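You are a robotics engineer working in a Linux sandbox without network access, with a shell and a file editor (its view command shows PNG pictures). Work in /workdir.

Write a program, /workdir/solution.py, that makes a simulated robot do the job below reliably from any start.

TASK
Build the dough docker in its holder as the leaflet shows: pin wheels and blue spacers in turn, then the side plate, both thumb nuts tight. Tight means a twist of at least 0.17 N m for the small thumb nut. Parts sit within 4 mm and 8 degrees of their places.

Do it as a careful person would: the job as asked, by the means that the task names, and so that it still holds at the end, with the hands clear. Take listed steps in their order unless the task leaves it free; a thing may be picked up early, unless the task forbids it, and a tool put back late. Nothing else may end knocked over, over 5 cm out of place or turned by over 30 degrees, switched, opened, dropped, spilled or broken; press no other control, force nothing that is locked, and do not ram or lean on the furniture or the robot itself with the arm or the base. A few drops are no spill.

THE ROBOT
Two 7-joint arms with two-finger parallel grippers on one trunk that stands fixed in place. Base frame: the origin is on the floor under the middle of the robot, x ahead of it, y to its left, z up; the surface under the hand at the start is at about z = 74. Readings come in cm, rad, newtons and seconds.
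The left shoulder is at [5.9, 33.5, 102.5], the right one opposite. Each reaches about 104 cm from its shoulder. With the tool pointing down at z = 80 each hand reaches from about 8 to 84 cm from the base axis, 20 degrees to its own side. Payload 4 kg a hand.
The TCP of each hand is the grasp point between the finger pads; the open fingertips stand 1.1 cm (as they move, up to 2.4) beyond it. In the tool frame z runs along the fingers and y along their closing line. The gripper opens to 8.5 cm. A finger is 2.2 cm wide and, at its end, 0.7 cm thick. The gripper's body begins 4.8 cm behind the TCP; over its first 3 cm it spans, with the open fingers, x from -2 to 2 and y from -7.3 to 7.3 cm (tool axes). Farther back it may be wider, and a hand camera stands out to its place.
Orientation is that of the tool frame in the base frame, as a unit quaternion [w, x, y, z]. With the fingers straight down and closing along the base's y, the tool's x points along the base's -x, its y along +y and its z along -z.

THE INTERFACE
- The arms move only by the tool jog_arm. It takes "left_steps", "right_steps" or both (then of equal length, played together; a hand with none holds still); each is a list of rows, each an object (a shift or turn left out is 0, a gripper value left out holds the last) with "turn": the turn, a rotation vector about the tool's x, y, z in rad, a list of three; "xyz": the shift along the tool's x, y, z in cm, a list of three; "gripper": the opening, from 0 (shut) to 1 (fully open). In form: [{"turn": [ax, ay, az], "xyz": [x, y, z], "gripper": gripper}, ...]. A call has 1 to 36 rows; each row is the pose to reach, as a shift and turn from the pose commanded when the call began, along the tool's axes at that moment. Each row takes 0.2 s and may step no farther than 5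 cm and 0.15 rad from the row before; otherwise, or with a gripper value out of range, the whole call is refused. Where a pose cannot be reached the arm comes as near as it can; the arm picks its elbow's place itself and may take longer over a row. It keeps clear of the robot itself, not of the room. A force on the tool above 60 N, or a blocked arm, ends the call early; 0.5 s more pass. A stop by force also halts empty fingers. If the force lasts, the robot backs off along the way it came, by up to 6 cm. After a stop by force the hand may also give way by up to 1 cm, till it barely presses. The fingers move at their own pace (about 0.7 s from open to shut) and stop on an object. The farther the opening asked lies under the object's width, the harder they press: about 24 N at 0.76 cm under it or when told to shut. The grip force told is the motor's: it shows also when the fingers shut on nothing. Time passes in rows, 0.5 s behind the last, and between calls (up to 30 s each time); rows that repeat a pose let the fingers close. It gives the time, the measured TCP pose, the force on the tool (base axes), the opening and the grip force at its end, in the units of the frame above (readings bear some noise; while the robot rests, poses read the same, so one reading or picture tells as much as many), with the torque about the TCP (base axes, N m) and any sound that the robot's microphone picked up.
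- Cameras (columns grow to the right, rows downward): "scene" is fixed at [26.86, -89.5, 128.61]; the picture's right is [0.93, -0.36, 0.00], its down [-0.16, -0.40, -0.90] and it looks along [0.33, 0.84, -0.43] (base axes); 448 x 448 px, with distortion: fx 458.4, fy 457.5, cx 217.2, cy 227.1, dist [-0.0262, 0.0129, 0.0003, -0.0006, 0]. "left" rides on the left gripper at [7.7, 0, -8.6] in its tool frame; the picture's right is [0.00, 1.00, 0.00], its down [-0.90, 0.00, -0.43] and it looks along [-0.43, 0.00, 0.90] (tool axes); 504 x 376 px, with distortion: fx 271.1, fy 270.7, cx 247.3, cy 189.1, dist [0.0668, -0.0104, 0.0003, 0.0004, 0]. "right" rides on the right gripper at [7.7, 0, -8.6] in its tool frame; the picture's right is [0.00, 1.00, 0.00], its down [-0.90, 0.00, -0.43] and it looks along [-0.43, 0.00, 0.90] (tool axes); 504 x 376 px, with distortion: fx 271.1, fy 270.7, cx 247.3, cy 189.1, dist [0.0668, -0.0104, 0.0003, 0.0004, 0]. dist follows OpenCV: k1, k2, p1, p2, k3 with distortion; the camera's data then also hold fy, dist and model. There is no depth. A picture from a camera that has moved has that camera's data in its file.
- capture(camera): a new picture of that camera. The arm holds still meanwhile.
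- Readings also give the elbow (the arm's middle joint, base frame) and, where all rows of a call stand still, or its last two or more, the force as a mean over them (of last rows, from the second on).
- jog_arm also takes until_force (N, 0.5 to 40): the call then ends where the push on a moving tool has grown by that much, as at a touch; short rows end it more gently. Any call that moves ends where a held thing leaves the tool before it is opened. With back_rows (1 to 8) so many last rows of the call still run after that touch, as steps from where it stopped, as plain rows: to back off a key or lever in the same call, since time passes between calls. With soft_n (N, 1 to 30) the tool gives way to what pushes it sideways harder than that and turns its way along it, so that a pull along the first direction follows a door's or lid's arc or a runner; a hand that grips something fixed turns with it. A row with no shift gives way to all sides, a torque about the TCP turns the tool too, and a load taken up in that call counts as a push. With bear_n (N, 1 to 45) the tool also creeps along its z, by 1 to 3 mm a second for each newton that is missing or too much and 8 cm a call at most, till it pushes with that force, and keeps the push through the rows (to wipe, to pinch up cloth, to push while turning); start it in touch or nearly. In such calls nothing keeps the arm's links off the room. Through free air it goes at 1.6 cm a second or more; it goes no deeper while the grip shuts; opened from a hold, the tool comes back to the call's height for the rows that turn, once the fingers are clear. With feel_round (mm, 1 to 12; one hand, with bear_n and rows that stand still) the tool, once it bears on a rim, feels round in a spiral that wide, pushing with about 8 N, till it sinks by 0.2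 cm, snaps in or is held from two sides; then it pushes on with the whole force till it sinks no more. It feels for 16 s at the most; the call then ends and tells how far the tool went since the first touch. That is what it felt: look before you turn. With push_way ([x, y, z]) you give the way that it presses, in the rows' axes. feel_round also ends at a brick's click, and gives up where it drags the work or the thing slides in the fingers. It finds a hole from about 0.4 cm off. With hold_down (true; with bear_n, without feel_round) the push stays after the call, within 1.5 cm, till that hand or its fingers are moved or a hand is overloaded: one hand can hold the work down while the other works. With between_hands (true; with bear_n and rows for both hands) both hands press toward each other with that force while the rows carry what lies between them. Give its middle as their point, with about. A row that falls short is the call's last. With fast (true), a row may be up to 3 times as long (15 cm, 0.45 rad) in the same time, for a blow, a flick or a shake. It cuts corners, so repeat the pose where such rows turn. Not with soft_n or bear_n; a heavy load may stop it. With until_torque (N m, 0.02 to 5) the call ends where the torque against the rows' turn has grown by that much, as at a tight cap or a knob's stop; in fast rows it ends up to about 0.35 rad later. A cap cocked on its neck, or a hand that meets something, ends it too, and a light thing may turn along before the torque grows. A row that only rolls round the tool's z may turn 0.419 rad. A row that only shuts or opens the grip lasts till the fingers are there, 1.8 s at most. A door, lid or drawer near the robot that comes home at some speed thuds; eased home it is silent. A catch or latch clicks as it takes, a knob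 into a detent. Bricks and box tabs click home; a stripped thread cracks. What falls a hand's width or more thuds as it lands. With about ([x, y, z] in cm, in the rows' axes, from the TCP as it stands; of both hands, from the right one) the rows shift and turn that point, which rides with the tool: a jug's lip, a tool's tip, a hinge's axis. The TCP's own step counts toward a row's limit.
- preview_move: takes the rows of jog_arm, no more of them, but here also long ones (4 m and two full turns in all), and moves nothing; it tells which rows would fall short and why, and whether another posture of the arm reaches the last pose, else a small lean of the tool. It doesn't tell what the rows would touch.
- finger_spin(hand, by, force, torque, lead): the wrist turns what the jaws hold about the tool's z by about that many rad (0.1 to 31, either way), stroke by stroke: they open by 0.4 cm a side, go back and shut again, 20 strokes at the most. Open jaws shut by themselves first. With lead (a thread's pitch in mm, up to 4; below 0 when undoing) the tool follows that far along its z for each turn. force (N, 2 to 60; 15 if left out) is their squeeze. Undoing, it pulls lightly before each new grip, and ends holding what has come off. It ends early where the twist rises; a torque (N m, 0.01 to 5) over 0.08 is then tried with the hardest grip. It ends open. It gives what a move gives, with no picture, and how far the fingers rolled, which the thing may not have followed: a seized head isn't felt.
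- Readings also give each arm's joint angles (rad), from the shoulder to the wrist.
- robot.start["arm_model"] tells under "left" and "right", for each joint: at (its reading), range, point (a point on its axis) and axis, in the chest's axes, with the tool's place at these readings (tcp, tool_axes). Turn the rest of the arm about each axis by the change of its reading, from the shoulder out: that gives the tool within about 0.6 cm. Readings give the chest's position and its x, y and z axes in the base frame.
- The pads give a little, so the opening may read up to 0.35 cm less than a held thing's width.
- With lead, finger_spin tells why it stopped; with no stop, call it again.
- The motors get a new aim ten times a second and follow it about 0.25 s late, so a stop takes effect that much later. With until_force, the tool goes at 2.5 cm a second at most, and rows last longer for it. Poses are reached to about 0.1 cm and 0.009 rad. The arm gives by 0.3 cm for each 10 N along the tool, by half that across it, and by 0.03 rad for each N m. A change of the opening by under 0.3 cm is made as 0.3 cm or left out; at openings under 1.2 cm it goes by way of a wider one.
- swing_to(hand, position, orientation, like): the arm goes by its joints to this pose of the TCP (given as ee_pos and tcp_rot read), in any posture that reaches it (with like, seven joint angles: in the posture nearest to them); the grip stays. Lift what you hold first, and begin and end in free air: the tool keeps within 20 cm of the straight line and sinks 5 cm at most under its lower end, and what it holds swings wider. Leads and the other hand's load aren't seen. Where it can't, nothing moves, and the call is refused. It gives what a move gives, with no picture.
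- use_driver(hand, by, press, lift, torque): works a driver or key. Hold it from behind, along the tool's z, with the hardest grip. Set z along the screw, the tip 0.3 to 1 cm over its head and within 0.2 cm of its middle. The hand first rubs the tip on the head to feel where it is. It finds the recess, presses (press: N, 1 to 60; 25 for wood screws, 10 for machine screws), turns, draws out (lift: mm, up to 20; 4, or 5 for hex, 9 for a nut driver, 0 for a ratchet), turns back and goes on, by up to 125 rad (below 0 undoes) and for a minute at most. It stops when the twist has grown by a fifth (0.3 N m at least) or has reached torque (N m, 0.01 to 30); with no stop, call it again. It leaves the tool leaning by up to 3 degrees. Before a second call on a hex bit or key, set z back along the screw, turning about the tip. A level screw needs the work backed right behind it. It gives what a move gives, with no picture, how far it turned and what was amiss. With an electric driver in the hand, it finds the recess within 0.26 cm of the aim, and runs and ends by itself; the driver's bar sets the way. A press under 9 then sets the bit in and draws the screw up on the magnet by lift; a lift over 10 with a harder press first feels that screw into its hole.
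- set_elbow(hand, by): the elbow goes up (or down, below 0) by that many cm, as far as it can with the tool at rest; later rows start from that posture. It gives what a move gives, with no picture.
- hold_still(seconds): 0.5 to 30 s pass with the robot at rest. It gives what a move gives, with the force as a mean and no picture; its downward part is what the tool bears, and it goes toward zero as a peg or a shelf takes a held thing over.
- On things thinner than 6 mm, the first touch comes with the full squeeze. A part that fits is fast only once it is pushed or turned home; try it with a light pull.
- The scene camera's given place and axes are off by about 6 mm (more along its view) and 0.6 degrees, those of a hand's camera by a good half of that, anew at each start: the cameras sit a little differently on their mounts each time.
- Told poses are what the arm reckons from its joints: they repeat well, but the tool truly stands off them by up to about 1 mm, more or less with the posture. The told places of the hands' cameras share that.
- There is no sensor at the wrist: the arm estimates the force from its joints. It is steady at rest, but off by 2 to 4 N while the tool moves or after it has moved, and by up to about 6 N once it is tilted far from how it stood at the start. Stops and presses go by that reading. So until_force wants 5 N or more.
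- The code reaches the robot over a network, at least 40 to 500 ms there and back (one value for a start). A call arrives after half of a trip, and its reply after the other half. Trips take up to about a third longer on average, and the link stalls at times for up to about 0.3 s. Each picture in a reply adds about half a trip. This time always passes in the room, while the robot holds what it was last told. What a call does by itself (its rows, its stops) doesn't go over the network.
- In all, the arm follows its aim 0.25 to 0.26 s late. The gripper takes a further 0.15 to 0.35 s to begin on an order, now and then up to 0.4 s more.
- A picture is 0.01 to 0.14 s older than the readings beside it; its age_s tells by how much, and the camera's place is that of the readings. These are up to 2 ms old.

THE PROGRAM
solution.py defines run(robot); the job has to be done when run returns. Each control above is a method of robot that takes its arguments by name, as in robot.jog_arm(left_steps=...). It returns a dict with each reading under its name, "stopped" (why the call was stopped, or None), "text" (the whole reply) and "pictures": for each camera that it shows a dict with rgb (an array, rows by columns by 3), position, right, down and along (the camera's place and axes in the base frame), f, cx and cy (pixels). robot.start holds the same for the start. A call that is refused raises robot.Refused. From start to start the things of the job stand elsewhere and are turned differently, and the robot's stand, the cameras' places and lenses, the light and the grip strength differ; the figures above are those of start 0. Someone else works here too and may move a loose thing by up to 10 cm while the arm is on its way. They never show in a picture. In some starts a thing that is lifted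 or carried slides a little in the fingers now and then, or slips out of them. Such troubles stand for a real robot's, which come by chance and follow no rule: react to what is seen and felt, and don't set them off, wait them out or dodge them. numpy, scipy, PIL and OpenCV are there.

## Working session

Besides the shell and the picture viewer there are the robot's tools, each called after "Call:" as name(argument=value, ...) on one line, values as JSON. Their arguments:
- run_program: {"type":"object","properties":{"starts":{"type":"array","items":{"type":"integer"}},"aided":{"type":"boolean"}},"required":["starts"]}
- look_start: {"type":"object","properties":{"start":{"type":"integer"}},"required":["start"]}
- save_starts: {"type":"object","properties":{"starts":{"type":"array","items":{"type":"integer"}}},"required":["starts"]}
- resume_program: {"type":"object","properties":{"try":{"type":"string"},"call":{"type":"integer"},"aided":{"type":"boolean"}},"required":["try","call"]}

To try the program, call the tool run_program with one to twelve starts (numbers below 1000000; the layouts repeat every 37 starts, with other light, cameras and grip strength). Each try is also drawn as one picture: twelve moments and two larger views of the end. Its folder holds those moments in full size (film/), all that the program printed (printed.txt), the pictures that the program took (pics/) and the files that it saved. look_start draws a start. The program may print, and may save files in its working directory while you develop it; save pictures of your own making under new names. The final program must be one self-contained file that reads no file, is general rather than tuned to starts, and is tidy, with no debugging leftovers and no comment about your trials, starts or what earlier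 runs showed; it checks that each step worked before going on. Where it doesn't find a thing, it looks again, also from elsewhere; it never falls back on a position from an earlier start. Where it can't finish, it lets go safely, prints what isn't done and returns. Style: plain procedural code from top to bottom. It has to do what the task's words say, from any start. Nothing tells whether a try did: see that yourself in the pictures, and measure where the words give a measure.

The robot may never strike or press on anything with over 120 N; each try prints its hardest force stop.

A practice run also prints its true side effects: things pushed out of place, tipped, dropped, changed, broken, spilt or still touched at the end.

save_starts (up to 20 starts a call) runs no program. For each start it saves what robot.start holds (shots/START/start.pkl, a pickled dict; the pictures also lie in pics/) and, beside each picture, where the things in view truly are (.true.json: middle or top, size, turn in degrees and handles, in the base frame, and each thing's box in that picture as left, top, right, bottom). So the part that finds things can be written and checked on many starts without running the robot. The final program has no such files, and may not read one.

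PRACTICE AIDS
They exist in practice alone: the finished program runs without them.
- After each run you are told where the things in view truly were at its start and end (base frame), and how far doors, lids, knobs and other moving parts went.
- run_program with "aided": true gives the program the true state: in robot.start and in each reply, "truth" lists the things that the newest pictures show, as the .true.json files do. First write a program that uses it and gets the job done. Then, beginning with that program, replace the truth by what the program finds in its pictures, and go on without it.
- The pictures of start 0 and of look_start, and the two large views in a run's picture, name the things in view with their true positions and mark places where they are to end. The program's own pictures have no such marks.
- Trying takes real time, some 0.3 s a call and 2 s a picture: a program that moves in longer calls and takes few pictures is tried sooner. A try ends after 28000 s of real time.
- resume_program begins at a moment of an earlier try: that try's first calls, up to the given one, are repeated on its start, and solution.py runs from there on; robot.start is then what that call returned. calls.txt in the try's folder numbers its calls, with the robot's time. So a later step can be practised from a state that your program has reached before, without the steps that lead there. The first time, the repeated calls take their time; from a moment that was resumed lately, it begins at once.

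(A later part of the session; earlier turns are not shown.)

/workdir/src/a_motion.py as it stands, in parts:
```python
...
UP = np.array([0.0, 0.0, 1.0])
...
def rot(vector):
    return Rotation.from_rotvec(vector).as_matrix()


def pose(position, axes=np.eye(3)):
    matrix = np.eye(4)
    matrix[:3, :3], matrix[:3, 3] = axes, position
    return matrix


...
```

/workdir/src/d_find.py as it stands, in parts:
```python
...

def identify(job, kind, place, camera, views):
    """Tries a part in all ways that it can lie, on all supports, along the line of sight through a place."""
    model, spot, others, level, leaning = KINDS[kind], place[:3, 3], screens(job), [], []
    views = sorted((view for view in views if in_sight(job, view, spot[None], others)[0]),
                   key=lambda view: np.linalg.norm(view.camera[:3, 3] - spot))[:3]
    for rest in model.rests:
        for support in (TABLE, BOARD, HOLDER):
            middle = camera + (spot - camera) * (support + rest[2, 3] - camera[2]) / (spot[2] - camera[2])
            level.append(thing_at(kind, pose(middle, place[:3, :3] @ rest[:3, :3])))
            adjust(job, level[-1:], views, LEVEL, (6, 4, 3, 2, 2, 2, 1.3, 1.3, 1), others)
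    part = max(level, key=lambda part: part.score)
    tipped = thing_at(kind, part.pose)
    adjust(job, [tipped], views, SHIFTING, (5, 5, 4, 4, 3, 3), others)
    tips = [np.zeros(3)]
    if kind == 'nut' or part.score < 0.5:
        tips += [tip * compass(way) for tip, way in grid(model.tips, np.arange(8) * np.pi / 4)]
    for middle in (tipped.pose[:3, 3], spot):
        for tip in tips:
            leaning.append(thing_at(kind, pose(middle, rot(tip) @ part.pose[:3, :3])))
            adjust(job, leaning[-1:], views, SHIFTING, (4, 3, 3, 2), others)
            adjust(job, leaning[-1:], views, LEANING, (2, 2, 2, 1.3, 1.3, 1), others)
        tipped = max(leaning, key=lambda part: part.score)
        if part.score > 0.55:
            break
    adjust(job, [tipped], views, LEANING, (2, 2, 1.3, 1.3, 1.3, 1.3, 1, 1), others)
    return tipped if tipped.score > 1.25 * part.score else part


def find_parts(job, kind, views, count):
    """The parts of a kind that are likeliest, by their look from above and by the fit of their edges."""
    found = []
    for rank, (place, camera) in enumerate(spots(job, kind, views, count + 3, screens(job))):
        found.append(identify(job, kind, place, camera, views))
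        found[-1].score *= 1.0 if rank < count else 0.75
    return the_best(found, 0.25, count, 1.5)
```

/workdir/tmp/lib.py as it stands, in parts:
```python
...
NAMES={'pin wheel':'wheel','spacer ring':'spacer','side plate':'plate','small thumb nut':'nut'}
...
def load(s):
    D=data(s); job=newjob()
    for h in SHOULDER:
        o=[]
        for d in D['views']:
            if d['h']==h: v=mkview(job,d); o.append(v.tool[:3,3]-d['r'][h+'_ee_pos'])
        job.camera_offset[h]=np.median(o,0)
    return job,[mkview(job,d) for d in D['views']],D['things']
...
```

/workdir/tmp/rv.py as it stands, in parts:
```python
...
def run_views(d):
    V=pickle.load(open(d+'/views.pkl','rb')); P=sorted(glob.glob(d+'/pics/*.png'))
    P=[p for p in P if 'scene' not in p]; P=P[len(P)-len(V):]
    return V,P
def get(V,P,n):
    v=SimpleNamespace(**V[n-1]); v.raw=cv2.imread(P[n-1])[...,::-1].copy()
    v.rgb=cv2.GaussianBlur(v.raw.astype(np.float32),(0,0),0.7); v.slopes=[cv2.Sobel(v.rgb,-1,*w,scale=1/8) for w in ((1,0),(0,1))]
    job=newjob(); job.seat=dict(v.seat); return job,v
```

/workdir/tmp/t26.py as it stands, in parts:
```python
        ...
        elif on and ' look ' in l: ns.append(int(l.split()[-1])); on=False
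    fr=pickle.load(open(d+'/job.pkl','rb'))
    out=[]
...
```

```bash
cd /workdir && for s in 1 6 11 16 4; do echo "=== $s"; grep -n "DROP\|< find_parts \[plate\|< identify plate\|< examine\|< next_grip\|< pick\|< mount \|< in_place\|< add_part" runs/014_start$s/log.txt | awk '/DROP plate/{f=1} f' | grep -v "< identify" | cut -c1-200 | head -12; done
```

```text
=== 1
387: 475.3   818 c187           DROP plate from [ 62.05 -31.98  87.16]
392: 478.1   820 c189       < mount [False, P[-0.3   0.    0.81] z[ 0.64 -0.   -0.77]]
427: 520.1   887 c213       < find_parts [plate(P[ 61.52 -31.07  75.3 ] z[0. 0. 1.] s0.49)]
440: 559.8   926 c219       < examine True
442: 559.8   926 c219     < next_grip [plate(P[ 61.61 -31.11  75.29] z[0. 0. 1.] s0.65), right, P[ 61.61 -31.11  76.53] z[ 0.  0. -1.]]
455: 572.6   942 c226       < pick None
490: 613.5  1008 c250       < find_parts [plate(P[ 61.65 -30.52  75.3 ] z[0. 0. 1.] s0.68)]
503: 652.9  1060 c256       < examine True
505: 652.9  1060 c256     < next_grip [plate(P[ 61.75 -30.57  75.29] z[0. 0. 1.] s0.65), right, P[ 61.75 -30.57  76.53] z[ 0.  0. -1.]]
518: 665.9  1075 c263       < pick None
553: 707.8  1134 c287       < find_parts [plate(P[ 61.62 -30.09  75.3 ] z[0. 0. 1.] s0.74)]
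566: 747.2  1176 c293       < examine True
=== 6
383: 426.7   797 c181           DROP plate from [ 54.42 -16.71  85.5 ]
388: 429.1   799 c183       < mount [False, P[-0.3  -0.    0.82] z[ 0.64 -0.   -0.77]]
423: 467.2   867 c207       < find_parts [plate(P[ 54.28 -16.61  75.3 ] z[0. 0. 1.] s0.84)]
436: 505.8   915 c213       < examine True
438: 505.8   915 c213     < next_grip [plate(P[ 54.34 -16.66  75.3 ] z[0. 0. 1.] s0.73), right, P[ 54.34 -16.66  76.53] z[ 0.  0. -1.]]
454: 516.4   926 c221       < pick P[-0.09 -0.    1.21] z[-0.  0. -1.]
460: 518.9   928 c222       < mount [False, P[-0.09 -0.    1.21] z[-0.  0. -1.]]
495: 554.9   999 c246       < find_parts [plate(P[ 54.05 -15.77  75.3 ] z[0. 0. 1.] s0.61)]
508: 593.7  1041 c252       < examine True
513: 600.0  1046 c254     < next_grip None
544: 632.3  1102 c276       < find_parts [plate(P[ 53.99 -15.61  75.3 ] z[0. 0. 1.] s0.51)]
557: 670.9  1139 c282       < examine True
=== 11
412: 476.0   886 c195           DROP plate from [ 48.61 -29.25  86.57]
417: 478.5   889 c197       < mount [False, P[-0.15  0.05  0.9 ] z[ 0.48  0.   -0.88]]
452: 518.0   971 c221       < find_parts [plate(P[ 48.34 -29.07  75.3 ] z[0. 0. 1.] s0.59)]
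465: 556.6  1013 c227       < examine True
470: 562.2  1017 c229     < next_grip None
501: 595.4  1092 c251       < find_parts [plate(P[ 48.38 -29.23  75.3 ] z[0. 0. 1.] s0.74)]
514: 634.0  1133 c257       < examine True
519: 639.7  1137 c259     < next_grip None
550: 674.2  1200 c281       < find_parts [plate(P[ 48.37 -29.16  75.3 ] z[0. 0. 1.] s0.55)]
563: 712.7  1241 c287       < examine True
568: 718.3  1246 c289     < next_grip None
599: 752.5  1307 c311       < find_parts [plate(P[ 48.3  -29.07  75.3 ] z[0. 0. 1.] s0.62)]
=== 16
446: 527.7   875 c218           DROP plate from [ 67.37 -17.91  89.85]
451: 530.2   877 c220       < mount [False, P[-0.37  0.01  0.81] z[ 0.64 -0.   -0.77]]
486: 569.9   959 c244       < find_parts [plate(P[ 60.53 -17.3   74.3 ] z[0. 0. 1.] s0.73)]
499: 609.8  1003 c250       < examine True
501: 609.8  1003 c250     < next_grip [plate(P[ 60.51 -17.27  74.29] z[0. 0. 1.] s0.61), right, P[ 60.51 -17.27  75.53] z[ 0.  0. -1.]]
516: 622.5  1017 c258       < pick P[-0.    0.03  1.2 ] z[ 0. -0. -1.]
519: 622.5  1017 c258       < mount [False, P[-0.    0.03  1.2 ] z[ 0. -0. -1.]]
563: 672.5  1109 c286       < find_parts [plate(P[ 59.51 -21.07  74.3 ] z[0. 0. 1.] s0.79)]
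576: 712.4  1151 c292       < examine True
578: 712.4  1151 c292     < next_grip [plate(P[ 59.47 -21.04  74.29] z[0. 0. 1.] s0.58), right, P[ 59.47 -21.04  75.53] z[ 0.  0. -1.]]
594: 724.4  1164 c300       < pick P[-0.07  0.01  1.26] z[-0.  0. -1.]
597: 724.4  1164 c300       < mount [False, P[-0.07  0.01  1.26] z[-0.  0. -1.]]
=== 4
383: 442.4   744 c183           DROP plate from [ 63.67 -22.36  83.5 ]
387: 445.2   746 c185       < mount [False, P[-0.27 -0.    0.89] z[ 0.64 -0.   -0.77]]
422: 484.6   814 c209       < find_parts [plate(P[ 63.44 -22.43  76.1 ] z[0. 0. 1.] s0.77)]
435: 524.4   852 c215       < examine True
440: 530.6   857 c217     < next_grip None
471: 564.7   940 c239       < find_parts [plate(P[ 63.41 -22.44  76.1 ] z[0. 0. 1.] s0.74)]
484: 604.6   989 c245       < examine True
489: 610.8   994 c247     < next_grip None
520: 645.9  1075 c269       < find_parts [plate(P[ 63.41 -22.45  76.1 ] z[0. 0. 1.] s0.78)]
533: 685.5  1123 c275       < examine True
538: 691.8  1127 c277     < next_grip None
569: 726.3  1193 c299       < find_parts [plate(P[ 63.42 -22.43  76.1 ] z[0. 0. 1.] s0.76)]
```

```bash
cd /workdir && for s in 1 6 11 16 4 22; do echo "=== $s"; grep -n "DROP\|< examine\|< next_grip\|< pick\|< mount \|< in_place\|< add_part\|< lay_down\|!!" runs/014_start$s/log.txt | awk '/DROP plate/{if ('$s'!=22) exit} {print}' | cut -c1-190 | head -60; done
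```

```text
=== 1
79:  93.5   280 c36      < next_grip [wheel(P[63.   11.07 76.35] z[0. 0. 1.] s0.66), right, P[62.39 10.6  77.5 ] z[ 0.51  0.39 -0.76]]
103: 147.2   321 c50        < pick P[-0.11 -0.01  1.39] z[ 0.64 -0.   -0.76]
108: 150.6   325 c51            DROP wheel from [ 63.92 -15.07  89.68]
109: 150.6   327 c52            !! jog_arm ['heard: thud']
113: 153.5   328 c53        < mount [False, P[-0.11 -0.01  1.39] z[ 0.64 -0.   -0.76]]
161: 236.4   505 c83        < examine True
163: 236.4   508 c83      < next_grip [wheel(P[ 63.56 -14.45  76.38] z[0. 0. 1.] s0.60), right, P[ 63.05 -14.48  78.13] z[ 0.2   0.01 -0.98]]
187: 269.4   541 c97        < pick P[ 0.15 -0.01  1.8 ] z[ 0.2   0.   -0.98]
212: 285.9   562 c106       < mount [True, P[ 0.16 -0.01  1.8 ] z[ 0.2   0.   -0.98]]
224: 297.8   576 c114       < in_place wheel(P[ 69.61 -24.05  77.32] z[0. 0. 1.] s0.61)
229: 312.5   587 c116   < add_part True
238: 312.5   616 c116     < next_grip [spacer(P[ 72.56 -48.02  76.25] z[0. 0. 1.] s0.64), right, P[ 71.71 -47.78  77.77] z[ 0.62 -0.17 -0.76]]
253: 336.3   637 c124       < pick P[-0.3   0.01  1.74] z[ 0.65 -0.   -0.76]
258: 337.8   639 c125           DROP spacer from [ 70.14 -41.89  84.53]
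259: 337.8   640 c126           !! jog_arm ['heard: thud']
263: 340.8   641 c127       < mount [False, P[-0.3   0.01  1.74] z[ 0.65 -0.   -0.76]]
311: 422.1   757 c157       < examine True
313: 422.1   759 c157     < next_grip [spacer(P[ 70.12 -42.13  75.45] z[0. 0. 1.] s0.73), right, P[ 69.24 -41.89  77.69] z[ 0.62 -0.17 -0.76]]
328: 436.1   773 c165       < pick P[-0.78 -0.03  2.28] z[ 0.65  0.   -0.76]
353: 455.3   797 c174       < mount [True, P[-0.76 -0.07  2.3 ] z[ 0.65  0.   -0.76]]
358: 456.7   799 c176       < in_place spacer(P[ 69.54 -24.08  78.25] z[0. 0. 1.] s0.58)
363: 462.2   802 c178   < add_part True
367: 462.2   803 c178     < next_grip [plate(P[ 60.56 -42.49  76.1 ] z[0. 0. 1.] s0.84), right, P[ 60.25 -42.49  76.94] z[ 0.64 -0.   -0.76]]
382: 473.5   816 c186       < pick P[-0.3   0.    0.81] z[ 0.64 -0.   -0.77]
=== 6
79:  86.2   247 c36      < next_grip [wheel(P[57.62 21.98 76.35] z[0. 0. 1.] s0.59), left, P[56.87 22.14 77.5 ] z[ 0.63 -0.13 -0.76]]
103: 137.9   287 c50        < pick P[-0.1   0.03  1.42] z[ 0.64 -0.   -0.77]
108: 138.9   288 c51            DROP wheel from [57.72 21.94 83.6 ]
112: 141.4   290 c53        < mount [False, P[-0.1   0.03  1.42] z[ 0.64 -0.   -0.77]]
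157: 177.6   454 c77      < next_grip [wheel(P[57.66 22.   76.35] z[0. 0. 1.] s0.54), left, P[56.91 22.17 77.49] z[ 0.63 -0.14 -0.76]]
181: 231.0   499 c91        < pick P[-0.11  0.03  1.41] z[ 0.64  0.   -0.76]
206: 251.1   524 c100       < mount [True, P[-0.11  0.03  1.41] z[ 0.64  0.   -0.76]]
211: 252.5   527 c102       < in_place wheel(P[59.48 -4.05 77.21] z[0. 0. 1.] s0.40)
216: 259.8   532 c104   < add_part True
225: 259.8   580 c104     < next_grip [spacer(P[ 66.46 -21.84  76.25] z[0. 0. 1.] s0.64), right, P[ 65.6  -22.07  77.77] z[ 0.62  0.17 -0.76]]
249: 301.6   615 c118       < pick P[-0.25  0.01  1.77] z[ 0.64  0.   -0.76]
254: 303.3   617 c119           DROP spacer from [ 59.72 -13.61  87.95]
255: 303.3   618 c120           !! jog_arm ['heard: thud']
259: 305.5   619 c121       < mount [False, P[-0.25  0.01  1.77] z[ 0.64  0.   -0.76]]
307: 382.6   741 c151       < examine True
309: 382.6   744 c151     < next_grip [spacer(P[ 54.5  -13.9   74.45] z[0. 0. 1.] s0.74), right, P[ 54.61 -14.31  76.78] z[-0.13  0.46 -0.88]]
324: 394.4   756 c159       < pick P[-0.77 -0.03  2.26] z[ 0.48 -0.   -0.88]
349: 409.4   778 c168       < mount [True, P[-0.74  0.    2.3 ] z[ 0.53 -0.   -0.84]]
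354: 410.6   780 c170       < in_place spacer(P[59.51 -3.97 78.22] z[0. 0. 1.] s0.66)
359: 415.4   784 c172   < add_part True
363: 415.4   784 c172     < next_grip [plate(P[ 55.01 -25.4   76.1 ] z[0. 0. 1.] s0.64), right, P[ 54.71 -25.49  76.94] z[ 0.61  0.19 -0.76]]
378: 425.3   796 c180       < pick P[-0.3  -0.    0.82] z[ 0.64 -0.   -0.77]
=== 11
79:  89.4   285 c36      < next_grip [wheel(P[50.7   6.31 76.34] z[0. 0. 1.] s0.57), left, P[50.01  6.65 77.49] z[ 0.58 -0.29 -0.76]]
103: 142.1   327 c50        < pick P[-0.14 -0.01  1.36] z[ 0.65  0.   -0.76]
108: 143.6   329 c51            DROP wheel from [50.62  6.29 90.86]
109: 143.6   330 c52            !! jog_arm ['heard: thud']
113: 146.3   332 c53        < mount [False, P[-0.14 -0.01  1.36] z[ 0.65  0.   -0.76]]
161: 225.2   528 c83        < examine True
163: 225.2   532 c83      < next_grip [wheel(P[51.3   5.67 76.6 ] z[ 0.37 -0.4   0.84] s0.58), left, P[51.25  5.91 77.7 ] z[ 0.05 -0.21 -0.98]]
187: 256.0   563 c97        < pick P[-0.06 -0.01  1.11] z[ 0.7  -0.01 -0.72]
212: 276.1   587 c106       < mount [True, P[-0.07 -0.01  1.1 ] z[ 0.7  -0.01 -0.72]]
217: 277.5   590 c108       < in_place wheel(P[ 54.53 -19.05  77.15] z[0. 0. 1.] s0.39)
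222: 285.8   596 c110   < add_part True
231: 285.8   634 c110     < next_grip [spacer(P[ 61.37 -43.48  76.25] z[0. 0. 1.] s0.69), right, P[ 60.51 -43.25  77.77] z[ 0.62 -0.17 -0.76]]
255: 325.9   669 c124       < pick P[-0.29  0.05  1.79] z[ 0.64 -0.   -0.76]
260: 328.1   672 c125           DROP spacer from [ 59.11 -38.66  84.33]
264: 330.9   676 c127       < mount [False, P[-0.29  0.05  1.79] z[ 0.64 -0.   -0.76]]
312: 411.1   800 c157       < examine True
314: 411.1   800 c157     < next_grip [spacer(P[ 49.31 -47.82  76.03] z[ 0.75 -0.66 -0.02] s0.58), right, P[ 49.93 -48.35  77.69] z[-0.49  0.42 -0.76]]
329: 425.1   816 c165       < pick P[ 0.55 -0.02  1.78] z[ 0.78 -0.   -0.63]
349: 436.5   837 c172             !! jog_arm ["stopped in row 2 (right hand): the force on the tool changed by as much as was asked; the commanded pose now lies on the row's line, as far alo
372: 447.8   861 c180             !! jog_arm ["stopped in row 20 (right hand): the force on the tool changed by as much as was asked; the commanded pose now lies on the row's line, as far al
378: 456.3   865 c182       < mount [True, P[0.32 0.05 2.3 ] z[ 0.69 -0.   -0.72]]
383: 457.5   867 c184       < in_place spacer(P[ 54.41 -18.94  78.25] z[0. 0. 1.] s0.49)
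388: 464.0   872 c186   < add_part True
392: 464.0   872 c186     < next_grip [plate(P[ 48.66 -39.97  76.1 ] z[0. 0. 1.] s0.81), right, P[ 48.39 -40.01  76.91] z[ 0.47  0.08 -0.88]]
407: 474.2   884 c194       < pick P[-0.15  0.05  0.9 ] z[ 0.48  0.   -0.88]
=== 16
79:  90.3   249 c36      < next_grip [wheel(P[66.97 24.65 76.35] z[0. 0. 1.] s0.69), right, P[66.4  24.13 77.5 ] z[ 0.48  0.43 -0.76]]
103: 143.0   289 c50        < pick P[-0.17  0.    1.38] z[ 0.64 -0.   -0.77]
108: 146.1   293 c51            DROP wheel from [68.3  -0.75 88.71]
109: 146.1   294 c52            !! jog_arm ['heard: thud']
111: 147.4   295 c53            !! jog_arm ['heard: thud']
114: 148.7   295 c53        < mount [False, P[-0.17  0.    1.38] z[ 0.64 -0.   -0.77]]
158: 189.8   413 c77      < next_grip [wheel(P[65.42 15.31 76.36] z[0. 0. 1.] s0.57), right, P[64.92 14.73 77.5 ] z[ 0.42  0.49 -0.76]]
182: 243.5   457 c91        < pick P[-0.16 -0.    1.36] z[ 0.65  0.   -0.76]
207: 263.0   482 c100       < mount [True, P[-0.17 -0.    1.36] z[ 0.65  0.   -0.76]]
212: 264.2   484 c102       < in_place wheel(P[ 74.38 -13.87  77.2 ] z[0. 0. 1.] s0.47)
217: 270.4   489 c104   < add_part True
226: 270.4   499 c104     < next_grip [spacer(P[ 71.8  -30.93  76.25] z[0. 0. 1.] s0.65), left, P[ 70.96 -30.09  77.58] z[ 0.55 -0.55 -0.62]]
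250: 299.2   529 c118       < pick P[-0.22  0.03  1.78] z[ 0.78 -0.   -0.62]
255: 300.5   531 c119           DROP spacer from [ 71.1  -27.36  83.91]
259: 303.1   533 c121       < mount [False, P[-0.22  0.03  1.78] z[ 0.78 -0.   -0.62]]
307: 384.6   679 c151       < examine True
309: 384.6   680 c151     < next_grip [spacer(P[ 73.   -23.32  74.45] z[0. 0. 1.] s0.57), right, P[ 72.83 -23.37  76.79] z[ 0.38  0.1  -0.92]]
322: 397.5   691 c158       < pick None
370: 479.3   817 c188       < examine True
372: 479.3   817 c188     < next_grip [spacer(P[ 79.29 -22.73  74.46] z[0. 0. 1.] s0.49), right, P[ 78.63 -23.38  76.72] z[ 0.14  0.14 -0.98]]
387: 490.9   830 c196       < pick P[ 0.39 -0.02  2.35] z[ 0.2  -0.   -0.98]
412: 507.8   852 c205       < mount [True, P[0.23 0.   2.6 ] z[ 0.15 -0.   -0.99]]
417: 509.1   854 c207       < in_place spacer(P[ 74.42 -13.9   78.2 ] z[0. 0. 1.] s0.59)
422: 514.5   859 c209   < add_part True
426: 514.5   859 c209     < next_grip [plate(P[ 64.75 -35.69  76.1 ] z[0. 0. 1.] s0.81), right, P[ 64.44 -35.66  76.93] z[ 0.64 -0.07 -0.76]]
441: 525.4   872 c217       < pick P[-0.37  0.01  0.81] z[ 0.64 -0.   -0.77]
=== 4
79:  89.8   248 c36      < next_grip [wheel(P[66.69 28.89 76.35] z[0. 0. 1.] s0.57), right, P[66.14 28.35 77.5 ] z[ 0.46  0.45 -0.76]]
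103: 142.7   289 c50        < pick P[-0.11  0.    1.39] z[ 0.64 -0.   -0.76]
108: 145.8   292 c51            DROP wheel from [68.16  4.9  88.45]
109: 145.8   294 c52            !! jog_arm ['heard: thud']
113: 148.6   295 c53        < mount [False, P[-0.11  0.    1.39] z[ 0.64 -0.   -0.76]]
161: 230.0   435 c83        < examine True
166: 239.5   449 c85      < next_grip [wheel(P[68.17  4.82 76.36] z[0. 0. 1.] s0.59), right, P[67.82  4.8  78.09] z[ 0.2   0.01 -0.98]]
190: 264.5   476 c99        < pick P[ 0.08 -0.01  1.83] z[ 0.2  -0.   -0.98]
215: 280.2   495 c108       < mount [True, P[ 0.09 -0.    1.84] z[ 0.2  -0.   -0.98]]
220: 281.5   498 c110       < in_place wheel(P[74.44 -9.01 77.26] z[0. 0. 1.] s0.38)
225: 287.4   502 c112   < add_part True
234: 287.4   512 c112     < next_grip [spacer(P[ 74.48 -26.9   76.25] z[0. 0. 1.] s0.65), right, P[ 73.62 -27.13  77.77] z[ 0.62  0.17 -0.76]]
249: 308.6   533 c120       < pick P[-0.27  0.01  1.87] z[ 0.64 -0.   -0.76]
254: 310.0   535 c121           DROP spacer from [ 72.57 -21.41  85.23]
255: 310.0   537 c122           !! jog_arm ['heard: thud']
259: 312.6   538 c123       < mount [False, P[-0.27  0.01  1.87] z[ 0.64 -0.   -0.76]]
307: 392.1   683 c153       < examine True
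309: 392.1   684 c153     < next_grip [spacer(P[ 72.43 -21.15  75.45] z[0. 0. 1.] s0.73), right, P[ 71.33 -20.85  77.6 ] z[ 0.69 -0.19 -0.7 ]]
324: 405.5   697 c161       < pick P[-0.6   0.    2.41] z[ 0.72 -0.   -0.7 ]
349: 423.7   724 c170       < mount [True, P[-0.62  0.03  2.4 ] z[ 0.72 -0.   -0.7 ]]
354: 424.9   726 c172       < in_place spacer(P[74.39 -8.92 78.26] z[0. 0. 1.] s0.57)
359: 430.5   729 c174   < add_part True
363: 430.5   730 c174     < next_grip [plate(P[ 62.48 -26.34  76.1 ] z[0. 0. 1.] s0.84), right, P[ 62.17 -26.33  76.93] z[ 0.64 -0.03 -0.76]]
378: 441.3   742 c182       < pick P[-0.27 -0.    0.89] z[ 0.64 -0.   -0.77]
=== 22
79:  89.4   252 c36      < next_grip [wheel(P[59.33 11.76 76.35] z[0. 0. 1.] s0.66), right, P[58.71 11.3  77.49] z[ 0.52  0.38 -0.76]]
103: 140.8   291 c50        < pick P[-0.12 -0.    1.42] z[ 0.64  0.   -0.77]
108: 143.8   295 c51            DROP wheel from [ 62.55 -13.36  89.14]
109: 143.8   297 c52            !! jog_arm ['heard: thud']
113: 146.5   298 c53        < mount [False, P[-0.12 -0.    1.42] z[ 0.64  0.   -0.77]]
157: 185.7   455 c77      < next_grip [wheel(P[65.73 23.18 76.35] z[0. 0. 1.] s0.60), right, P[65.24 22.59 77.5 ] z[ 0.41  0.49 -0.76]]
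181: 239.6   500 c91        < pick P[-0.12 -0.    1.38] z[ 0.64  0.   -0.77]
206: 261.2   526 c100       < mount [True, P[-0.11 -0.    1.39] z[ 0.64  0.   -0.77]]
211: 262.5   528 c102       < in_place wheel(P[ 69.45 -24.01  77.21] z[0. 0. 1.] s0.45)
216: 268.8   533 c104   < add_part True
225: 268.8   555 c104     < next_grip [spacer(P[ 72.46 -48.03  76.25] z[0. 0. 1.] s0.63), right, P[ 71.6  -47.8   77.77] z[ 0.62 -0.17 -0.76]]
240: 290.1   573 c112       < pick P[-0.27 -0.01  1.76] z[ 0.64  0.   -0.76]
245: 291.9   576 c113           DROP spacer from [ 69.3  -39.87  85.62]
249: 294.5   578 c115       < mount [False, P[-0.27 -0.01  1.76] z[ 0.64  0.   -0.76]]
297: 370.2   692 c145       < examine True
299: 370.2   694 c145     < next_grip [spacer(P[ 69.37 -38.84  75.46] z[0. 0. 1.] s0.74), right, P[ 68.49 -38.61  77.69] z[ 0.62 -0.17 -0.76]]
314: 382.4   706 c153       < pick P[-0.74 -0.05  2.28] z[ 0.64  0.   -0.77]
339: 399.8   727 c162       < mount [True, P[-0.73 -0.05  2.29] z[ 0.64  0.   -0.77]]
344: 401.1   729 c164       < in_place spacer(P[ 69.46 -24.04  78.21] z[0. 0. 1.] s0.62)
349: 406.3   733 c166   < add_part True
353: 406.3   733 c166     < next_grip [plate(P[ 60.47 -42.53  76.11] z[0. 0. 1.] s0.83), right, P[ 60.16 -42.53  76.94] z[ 0.64 -0.   -0.76]]
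368: 416.3   744 c174       < pick P[-0.3  -0.    0.85] z[ 0.64  0.   -0.76]
373: 418.4   747 c175           DROP plate from [ 62.57 -27.78  89.54]
374: 418.4   748 c176           !! jog_arm ['heard: thud']
378: 420.6   749 c177       < mount [False, P[-0.3  -0.    0.85] z[ 0.64  0.   -0.76]]
426: 497.9   847 c207       < examine True
428: 497.9   847 c207     < next_grip [plate(P[ 55.11 -26.71  74.3 ] z[0. 0. 1.] s0.74), right, P[ 55.11 -26.71  75.53] z[ 0.  0. -1.]]
443: 508.4   858 c215       < pick P[-0.02  0.    1.26] z[ 0. -0. -1.]
465: 519.2   870 c223       < mount [True, P[-0.02  0.01  1.25] z[ 0. -0. -1.]]
470: 520.5   872 c225       < in_place plate(P[ 69.58 -21.5   89.19] z[0. 0. 1.] s0.70)
475: 525.0   875 c227   < add_part True
488: 534.6   891 c233       < examine True
490: 534.6   892 c233     < next_grip [nut(P[ 79.79 -66.82  74.76] z[0. 0. 1.] s0.68), right, P[ 79.12 -66.65  76.79] z[ 0.62 -0.16 -0.76]]
505: 548.2   906 c241       < pick P[-0.77  0.    2.01] z[ 0.64 -0.   -0.77]
510: 551.8   910 c242           DROP nut from [ 67.07 -34.29  90.69]
511: 551.8   912 c243           !! jog_arm ['heard: thud']
515: 555.2   913 c244       < mount [False, P[-0.77  0.    2.01] z[ 0.64 -0.   -0.77]]
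563: 630.3  1038 c274       < examine True
565: 630.3  1038 c274     < next_grip [nut(P[ 56.12 -57.21  75.14] z[-0.88 -0.07  0.48] s0.61), right, P[ 55.27 -57.28  77.13] z[ 0.52  0.04 -0.85]]
580: 649.6  1055 c283       < pick P[ 0.3  -0.01  2.16] z[ 0.5   0.   -0.86]
602: 664.0  1077 c292       < mount [True, P[ 0.3  -0.    2.16] z[ 0.5   0.   -0.86]]
607: 665.2  1079 c294       < in_place nut(P[ 69.53 -24.06  90.77] z[0. 0. 1.] s0.65)
612: 668.9  1082 c296   < add_part True
624: 678.2  1096 c302       < examine True
626: 678.2  1097 c302     < next_grip [nut(P[ 67.   -34.34  75.75] z[0. 0. 1.] s0.70), right, P[ 66.91 -34.66  77.87] z[ 0.13  0.46 -0.88]]
641: 690.3  1110 c310       < pick P[-0.73 -0.01  2.04] z[ 0.48  0.   -0.88]
646: 693.1  1113 c311           DROP nut from [ 65.95 -30.21  93.84]
647: 693.1  1115 c312           !! jog_arm ['heard: thud']
651: 695.6  1116 c313       < mount [False, P[-0.73 -0.01  2.04] z[ 0.48  0.   -0.88]]
698: 773.5  1242 c343       < examine True
700: 773.5  1243 c343     < next_grip [nut(P[ 48.45 -36.19  74.75] z[ 0.  0. -1.] s0.61), right, P[ 49.29 -35.96  76.68] z[-0.62 -0.17 -0.76]]
715: 786.1  1256 c351       < pick P[0.52 0.01 2.11] z[ 0.65 -0.    0.76]
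718: 786.1  1256 c351       < mount [False, P[0.52 0.01 2.11] z[ 0.65 -0.    0.76]]
727: 799.0  1271 c355       < lay_down None
774: 875.5  1423 c385       < examine True
776: 875.5  1424 c385     < next_grip [nut(P[ 53.86 -26.41  74.76] z[0. 0. 1.] s0.68), right, P[ 53.54 -26.49  76.88] z[ 0.46  0.13 -0.88]]
791: 888.8  1437 c393       < pick P[-0.73 -0.01  2.03] z[ 0.48 -0.   -0.88]
813: 898.6  1450 c401       < mount [True, P[-0.74 -0.02  2.02] z[ 0.48 -0.   -0.88]]
818: 899.8  1453 c403       < in_place nut(P[ 69.51 -18.85  90.76] z[0. 0. 1.] s0.70)
823: 904.6  1456 c405   < add_part True
```

```bash
cd /workdir/tmp && cat rv.py; sed -n 427,456p ../runs/014_start1/log.txt | cut -c1-220; sed -n 438,462p ../runs/014_start6/log.txt | cut -c1-220
```

```text
import sys,glob,pickle; sys.path.insert(0,'/workdir/tmp')
from lib import *
import lib
np.set_printoptions(precision=2,suppress=True,linewidth=200)
def run_views(d):
    V=pickle.load(open(d+'/views.pkl','rb')); P=sorted(glob.glob(d+'/pics/*.png'))
    P=[p for p in P if 'scene' not in p]; P=P[len(P)-len(V):]
    return V,P
def get(V,P,n):
    v=SimpleNamespace(**V[n-1]); v.raw=cv2.imread(P[n-1])[...,::-1].copy()
    v.rgb=cv2.GaussianBlur(v.raw.astype(np.float32),(0,0),0.7); v.slopes=[cv2.Sobel(v.rgb,-1,*w,scale=1/8) for w in ((1,0),(0,1))]
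    job=newjob(); job.seat=dict(v.seat); return job,v
 520.1   887 c213       < find_parts [plate(P[ 61.52 -31.07  75.3 ] z[0. 0. 1.] s0.49)]
 520.1   901 c213       < find_parts [nut(P[ 81.22 -38.37  74.75] z[0. 0. 1.] s0.66), nut(P[ 59.98 -67.57  74.75] z[0. 0. 1.] s0.62)]
 520.1   901 c213     < take_stock True
 520.1   901 c213     > next_grip  target(plate [ 0.   2.6 89.2])
 520.1   901 c213       < choose [2.41, right, P[ 61.52 -31.07  76.53] z[ 0.  0. -1.]]
 520.1   901 c213       > examine  right plate(P[ 61.52 -31.07  75.3 ] z[0. 0. 1.] s0.49)
 552.9   918 c214         go r 9 [ 59.32 -28.17  82.96] e [-0.   0.7 -0.1] a5 F [0.1, -0.1, 0.9] Mz 0.06 w 6.34 [ 0.1  0.7  0.1  1.6 -0.1  0.8 -1.1] 
 552.9   919 c215         look 72
 556.2   922 c216         go r 11 [ 55.48 -31.22  81.25] e [0.  0.6 0.3] a2 F [-0.8, 0.7, -1.1] Mz -0.04 w 6.34 [ 0.   0.6 -0.   2.1  0.3  0.1 -0.3] 
 556.2   923 c217         look 73
 559.8   925 c218         go r 11 [ 60.13 -34.03  83.13] e [-0.1  0.   0.2] a3 F [-1.3, 0.7, 0.2] Mz -0.07 w 6.34 [-0.4  0.9 -0.6  1.4  0.5  1.   0.8] 
 559.8   926 c219         look 74
 559.8   926 c219         < identify plate(P[ 61.61 -31.11  75.29] z[0. 0. 1.] s0.65)
 559.8   926 c219       < examine True
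 559.8   926 c219       < choose [2.57, right, P[ 61.61 -31.11  76.53] z[ 0.  0. -1.]]
 559.8   926 c219     < next_grip [plate(P[ 61.61 -31.11  75.29] z[0. 0. 1.] s0.65), right, P[ 61.61 -31.11  76.53] z[ 0.  0. -1.]]
 559.8   926 c219     > fetch_and_mount  target(plate [ 0.   2.6 89.2]) plate(P[ 61.61 -31.11  75.29] z[0. 0. 1.] s0.65) right P[ 61.61 -31.11  76.53] z[ 0.  0. -1.]
 559.8   926 c219       > pick  right plate(P[ 61.61 -31.11  75.29] z[0. 0. 1.] s0.65) P[ 61.61 -31.11  76.53] z[ 0.  0. -1.]
 564.1   929 c220         go r 14 [ 61.59 -31.03  81.5 ] e [-0.2  0.8 -0.3] a3 F [0.6, 0.9, 0.6] Mz -0.11 w 8.53 [-0.2  0.9 -0.4  1.4  0.3  1.  -0.1] 
 564.1   930 c221         look 75
 564.1   930 c221         fit plate s0.56 L542 [ 61.78 -31.1   75.29] moved [0.17 0.01 0.  ] [ 0.  0. -4.] vs truth [ 0.18 -0.    0.39] tilt 9/0
 565.7   932 c222         go r 2 [ 61.74 -31.09  79.12] e [-0.4  0.1 -0.1] a6 F [0.9, 0.6, 0.1] Mz -0.09 w 8.53 [-0.2  0.9 -0.3  1.4  0.3  0.9 -0.1] 
 565.7   932 c222         > lower  right P[ 61.78 -31.1   76.53] z[ 0.  0. -1.] 0.45
 567.9   933 c223           go r 7 [ 61.77 -31.07  76.54] e [-0.1  0.3  0.1] a6 F [-1.3, 1.6, 0.7] Mz -0.04 w 8.53 [-0.1  0.9 -0.3  1.4  0.4  0.9 -0.1] 
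 567.9   933 c223         < lower 0.01
 569.4   937 c224         fingers 6.35 -> 6.41 2.1 F [-0.5, -1.8, 2.9] twist 0.08
 571.2   941 c225         fingers 8.52 -> 8.52 0.1 F [-0.7, 0.9, -0.9] twist 0.01
 572.6   942 c226         go r 3 [ 61.78 -31.05  81.53] e [0.  0.5 0. ] a5 F [0.4, 1.6, -1.7] Mz -0.16 w 8.53 [-0.2  0.9 -0.3  1.4  0.3  1.  -0.1] 
 572.6   942 c226       < pick None
 572.6   942 c226     < fetch_and_mount None
 505.8   915 c213     < next_grip [plate(P[ 54.34 -16.66  75.3 ] z[0. 0. 1.] s0.73), right, P[ 54.34 -16.66  76.53] z[ 0.  0. -1.]]
 505.8   915 c213     > fetch_and_mount  target(plate [ 0.   2.6 89.2]) plate(P[ 54.34 -16.66  75.3 ] z[0. 0. 1.] s0.73) right P[ 54.34 -16.66  76.53] z[ 0.  0. -1.]
 505.8   915 c213       > pick  right plate(P[ 54.34 -16.66  75.3 ] z[0. 0. 1.] s0.73) P[ 54.34 -16.66  76.53] z[ 0.  0. -1.]
 509.1   917 c214         go r 11 [ 54.37 -16.66  81.51] e [ 0.3  0.  -0.2] a3 F [-0.3, -1.3, 0.6] Mz -0.11 w 8.52 [ 0.1  0.8 -0.4  1.6  0.4  0.9 -0.4] 
 509.1   918 c215         look 72
 509.1   918 c215         fit plate s0.60 L534 [ 54.31 -16.62  75.3 ] moved [-0.03  0.04  0.  ] [ 0.  0. -0.] vs truth [ 0.01 -0.02 -0.  ] tilt 0/0
 510.2   919 c216         go r 2 [ 54.31 -16.58  79.1 ] e [ 0.   0.4 -0.3] a4 F [0.2, 0.1, 0.7] Mz -0.07 w 8.52 [ 0.1  0.8 -0.4  1.6  0.4  0.8 -0.4] 
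 510.2   919 c216         > lower  right P[ 54.31 -16.62  76.53] z[ 0.  0. -1.] 0.45
 512.2   920 c217           go r 7 [ 54.33 -16.58  76.46] e [ 0.2  0.4 -0.7] a3 F [0.6, -0.3, 1.6] Mz 0.02 w 8.52 [ 0.1  0.9 -0.4  1.6  0.4  0.8 -0.4] 
 512.2   920 c217         < lower -0.07
 513.4   922 c218         fingers 6.35 -> 7.80 26.7 F [0.7, -0.2, 1.7] twist -0.05
 513.4   923 c219         look 73
 513.4   923 c219         fit plate s0.68 L619 [ 54.24 -16.59  75.3 ] moved [-0.06 -0.01  0.  ] [ 0. -0. -0.] vs truth [-0.06  0.01 -0.  ] tilt 0/0
 515.1   925 c220         go r 5 [ 54.33 -16.58  77.99] e [ 0.2  0.4 -0.4] a3 F [-0.2, 0.4, -2.0] Mz 0.0 w 7.8 [ 0.1  0.8 -0.4  1.6  0.4  0.8 -0.4] 
 515.1   926 c221         !! jog_arm ['stopped in row 3 (right hand): the held thing left the tool; the commanded pose is now the measured one']
 516.4   926 c221         go r 3 [ 54.31 -16.58  81.57] e [0.  0.4 0.4] a3 F [0.0, 0.2, 0.1] Mz -0.05 w 6.32 [ 0.1  0.8 -0.4  1.6  0.4  0.9 -0.4] NOT ARRIVED
 516.4   926 c221       < pick P[-0.09 -0.    1.21] z[-0.  0. -1.]
 516.4   926 c221       > mount  right target(plate [ 0.   2.6 89.2]) P[-0.09 -0.    1.21] z[-0.  0. -1.]
 516.4   926 c221         < mounting [0.99, 0, 0.00]
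 516.4   926 c221         > line_up  right target(plate [ 0.   2.6 89.2]) 0 P[-0.09 -0.    1.21] z[-0.  0. -1.]
 518.9   928 c222           go r 9 [53.58 -1.41 94.34] e [-0.2  0.2 -0.4] a7 F [-0.1, -0.4, 0.0] Mz 0.01 w 6.32 [ 0.4  0.7 -0.4  1.2  0.2  1.3 -0.7] 
 518.9   928 c222         < line_up None
 518.9   928 c222       < mount [False, P[-0.09 -0.    1.21] z[-0.  0. -1.]]
 518.9   928 c222     < fetch_and_mount None
 522.1   930 c223     go r 13 [ 41.91 -45.07 102.98] e [-0.9 -0.7 -0.2] a2 F [0.2, 0.9, 0.0] Mz 0.0 w 6.32 [-0.4  0.1 -0.1  1.8  0.   1.1 -0. ] 
```

```bash
cd /workdir/tmp && cat > t30.py <<'E'
# re-identify every examined part of the given runs; level and tipped scores against the truth
from rv import *
import re
src=open('/workdir/src/d_find.py').read()
exec(src[src.index('def identify'):src.index('def find_parts')].replace('return tipped if','return part, tipped\n    return tipped if').replace('def identify','def both'))
for d in sys.argv[2:]:
    V,P=run_views(d); L=open(d+'/log.txt').read().split('\n'); J=pickle.load(open(d+'/job.pkl','rb')); last=None
    for i,l in enumerate(L):
        m=re.search(r'> examine +(\w+) (\w+)\(P\[([^\]]*)\]',l)
        if not m or m[2] not in sys.argv[1]: continue
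        j=next(k for k in range(i,len(L)) if '< examine' in L[k]); ns=[int(x.split()[-1]) for x in L[i:j] if ' look ' in x]
        vs=[get(V,P,n) for n in ns]; job=vs[0][0]; views=[v for _,v in vs]; job.frame=J.frame; job.leaflets=J.leaflets; job.supports=J.supports
        mid=np.array(m[3].split(),float); T=[t for t in views[-1].truth if NAMES.get(t['name'])==m[2]]; t=min(T,key=lambda t:np.linalg.norm(t['centre']-mid))
        if last is not None and np.allclose(last,t['centre'],atol=.1): continue
        last=t['centre']; t0=time.time()
        a,b=both(job,m[2],pose(mid,rot(np.radians(t['yaw']-90)*UP)),mid+20*UP,views)
        print(d[-7:],m[2],ns,'truth',t['centre'],t['tilt'],'| level %.2f'%a.score,a.pose[:3,3]-t['centre'],'| tipped %.2f'%b.score,b.pose[:3,3]-t['centre'],'%.0f'%np.degrees(np.arccos(abs(b.pose[2,2]))),'ratio %.2f'%(b.score/a.score),'%.1fs'%(time.time()-t0),flush=True)
E
(python3 t30.py plate,nut,wheel,spacer runs/014_start1 runs/014_start6 runs/014_start11 > o1.txt & python3 t30.py plate,nut,wheel,spacer runs/014_start4 runs/014_start16 runs/014_start22 > o2.txt; wait; cat o1.txt o2.txt)
```

```text
_start1 wheel [28, 29, 30] truth [63.5, -14.4, 76.3] 0 | level 0.60 [ 0.06 -0.05  0.08] | tipped 0.61 [ 0.05 -0.05  0.14] 0 ratio 1.02 0.9s
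_start1 spacer [53, 54, 55] truth [70.1, -42.1, 75.4] 0 | level 0.73 [ 0.02 -0.03  0.05] | tipped 0.74 [ 0.02 -0.01  0.04] 4 ratio 1.01 0.2s
_start1 plate [72, 73, 74] truth [61.6, -31.1, 74.9] 9 | level 0.65 [ 0.01 -0.01  0.39] | tipped 0.79 [ 0.   -0.06  0.06] 9 ratio 1.22 0.2s
_start1 plate [85, 86, 87] truth [61.7, -30.6, 74.9] 8 | level 0.65 [0.05 0.03 0.39] | tipped 0.79 [ 0.04 -0.02  0.03] 9 ratio 1.22 0.2s
_start1 plate [98, 99, 100] truth [61.6, -30.1, 74.8] 8 | level 0.65 [ 0.1  -0.03  0.48] | tipped 0.81 [ 0.1  -0.07  0.08] 8 ratio 1.25 0.2s
_start6 spacer [50, 51, 52] truth [54.5, -13.9, 74.4] 0 | level 0.74 [ 0.01 -0.    0.05] | tipped 0.75 [-0.    0.02  0.08] 4 ratio 1.01 0.1s
_start6 plate [69, 70, 71] truth [54.3, -16.6, 75.3] 0 | level 0.73 [ 0.04 -0.06 -0.  ] | tipped 0.73 [ 0.05 -0.07 -0.04] 1 ratio 1.00 0.2s
_start6 plate [83, 84, 85] truth [54.0, -15.8, 75.2] 13 | level 0.51 [0.07 0.01 0.1 ] | tipped 0.71 [ 0.05  0.03 -0.  ] 13 ratio 1.39 0.2s
_start6 plate [168, 169, 170] truth [54.2, -15.1, 75.1] 11 | level 0.58 [0.09 0.03 0.2 ] | tipped 0.74 [ 0.07 -0.01  0.  ] 10 ratio 1.27 0.2s
start11 wheel [28, 29, 30] truth [51.3, 5.7, 76.6] 34 | level 0.21 [ 0.03 -0.07 -0.24] | tipped 0.57 [-0.   -0.03  0.  ] 33 ratio 2.74 2.2s
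start11 spacer [53, 54, 55] truth [49.4, -47.9, 75.9] 90 | level 0.19 [-0.05  0.05 -0.45] | tipped 0.57 [-0.09  0.08  0.12] 89 ratio 3.07 1.2s
start11 plate [74, 75, 76] truth [48.4, -29.2, 75.0] 10 | level 0.64 [-0.04 -0.08 -0.69] | tipped 0.74 [-0.07 -0.01 -0.1 ] 11 ratio 1.15 0.2s
_start4 wheel [28, 29, 30] truth [68.1, 4.8, 76.3] 0 | level 0.59 [0.07 0.02 0.06] | tipped 0.59 [0.06 0.02 0.09] 1 ratio 1.01 0.9s
_start4 spacer [50, 51, 52] truth [72.5, -21.1, 75.4] 0 | level 0.73 [-0.07 -0.06  0.05] | tipped 0.74 [-0.07 -0.05  0.07] 1 ratio 1.00 0.2s
_start4 plate [69, 70, 71] truth [63.5, -22.5, 75.8] 7 | level 0.60 [0.03 0.05 0.29] | tipped 0.77 [-0.    0.03  0.01] 7 ratio 1.29 0.2s
start16 spacer [50, 51, 52] truth [73.2, -23.4, 74.4] 180 | level 0.58 [-0.2   0.08  0.05] | tipped 0.61 [-0.18  0.12  0.01] 9 ratio 1.05 0.2s
start16 spacer [63, 64, 65] truth [79.4, -22.7, 74.4] 180 | level 0.49 [-0.11 -0.03  0.06] | tipped 0.56 [-0.11  0.04  0.22] 9 ratio 1.14 1.2s
start16 plate [82, 83, 84] truth [60.6, -17.3, 74.3] 0 | level 0.61 [-0.09  0.03 -0.01] | tipped 0.62 [-0.11  0.04 -0.11] 3 ratio 1.00 0.2s
start16 plate [96, 97, 98] truth [59.6, -21.1, 74.3] 0 | level 0.58 [-0.13  0.06 -0.01] | tipped 0.65 [-0.19  0.07 -0.43] 3 ratio 1.12 0.2s
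start16 plate [165, 166, 167] truth [59.8, -21.4, 74.3] 0 | level 0.58 [-0.13  0.01 -0.01] | tipped 0.65 [-0.19  0.03 -0.44] 3 ratio 1.11 0.2s
start16 plate [179, 180, 181] truth [59.7, -21.1, 74.3] 0 | level 0.55 [-0.13  0.07 -0.01] | tipped 0.60 [-0.21  0.1  -0.48] 3 ratio 1.10 0.2s
start22 spacer [47, 48, 49] truth [69.4, -38.8, 75.4] 180 | level 0.73 [-0.04 -0.04  0.06] | tipped 0.75 [-0.03 -0.01  0.11] 4 ratio 1.02 0.2s
start22 plate [66, 67, 68] truth [55.2, -26.7, 74.3] 0 | level 0.74 [-0.09 -0.01  0.  ] | tipped 0.75 [-0.1  -0.01 -0.01] 2 ratio 1.01 0.2s
start22 nut [74, 75, 76] truth [79.8, -66.8, 74.7] 0 | level 0.66 [-0.01 -0.03  0.06] | tipped 0.71 [ 0.04 -0.09  0.12] 9 ratio 1.07 1.7s
start22 nut [88, 89, 90] truth [56.2, -57.2, 75.1] 61 | level 0.38 [-0.29  0.01 -0.35] | tipped 0.62 [-0.08 -0.01  0.04] 62 ratio 1.61 2.9s
start22 nut [96, 97, 98] truth [67.0, -34.3, 75.7] 0 | level 0.70 [-0.   -0.04  0.05] | tipped 0.70 [-0.02 -0.07  0.05] 2 ratio 1.01 1.4s
start22 nut [110, 111, 112] truth [48.5, -36.1, 74.7] 180 | level 0.60 [-0.05 -0.09  0.06] | tipped 0.65 [-0.1  -0.08 -0.37] 5 ratio 1.07 1.6s
start22 nut [124, 125, 126] truth [53.9, -26.4, 74.7] 0 | level 0.68 [-0.04 -0.01  0.06] | tipped 0.70 [-0.05 -0.06  0.11] 4 ratio 1.03 1.6s
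```

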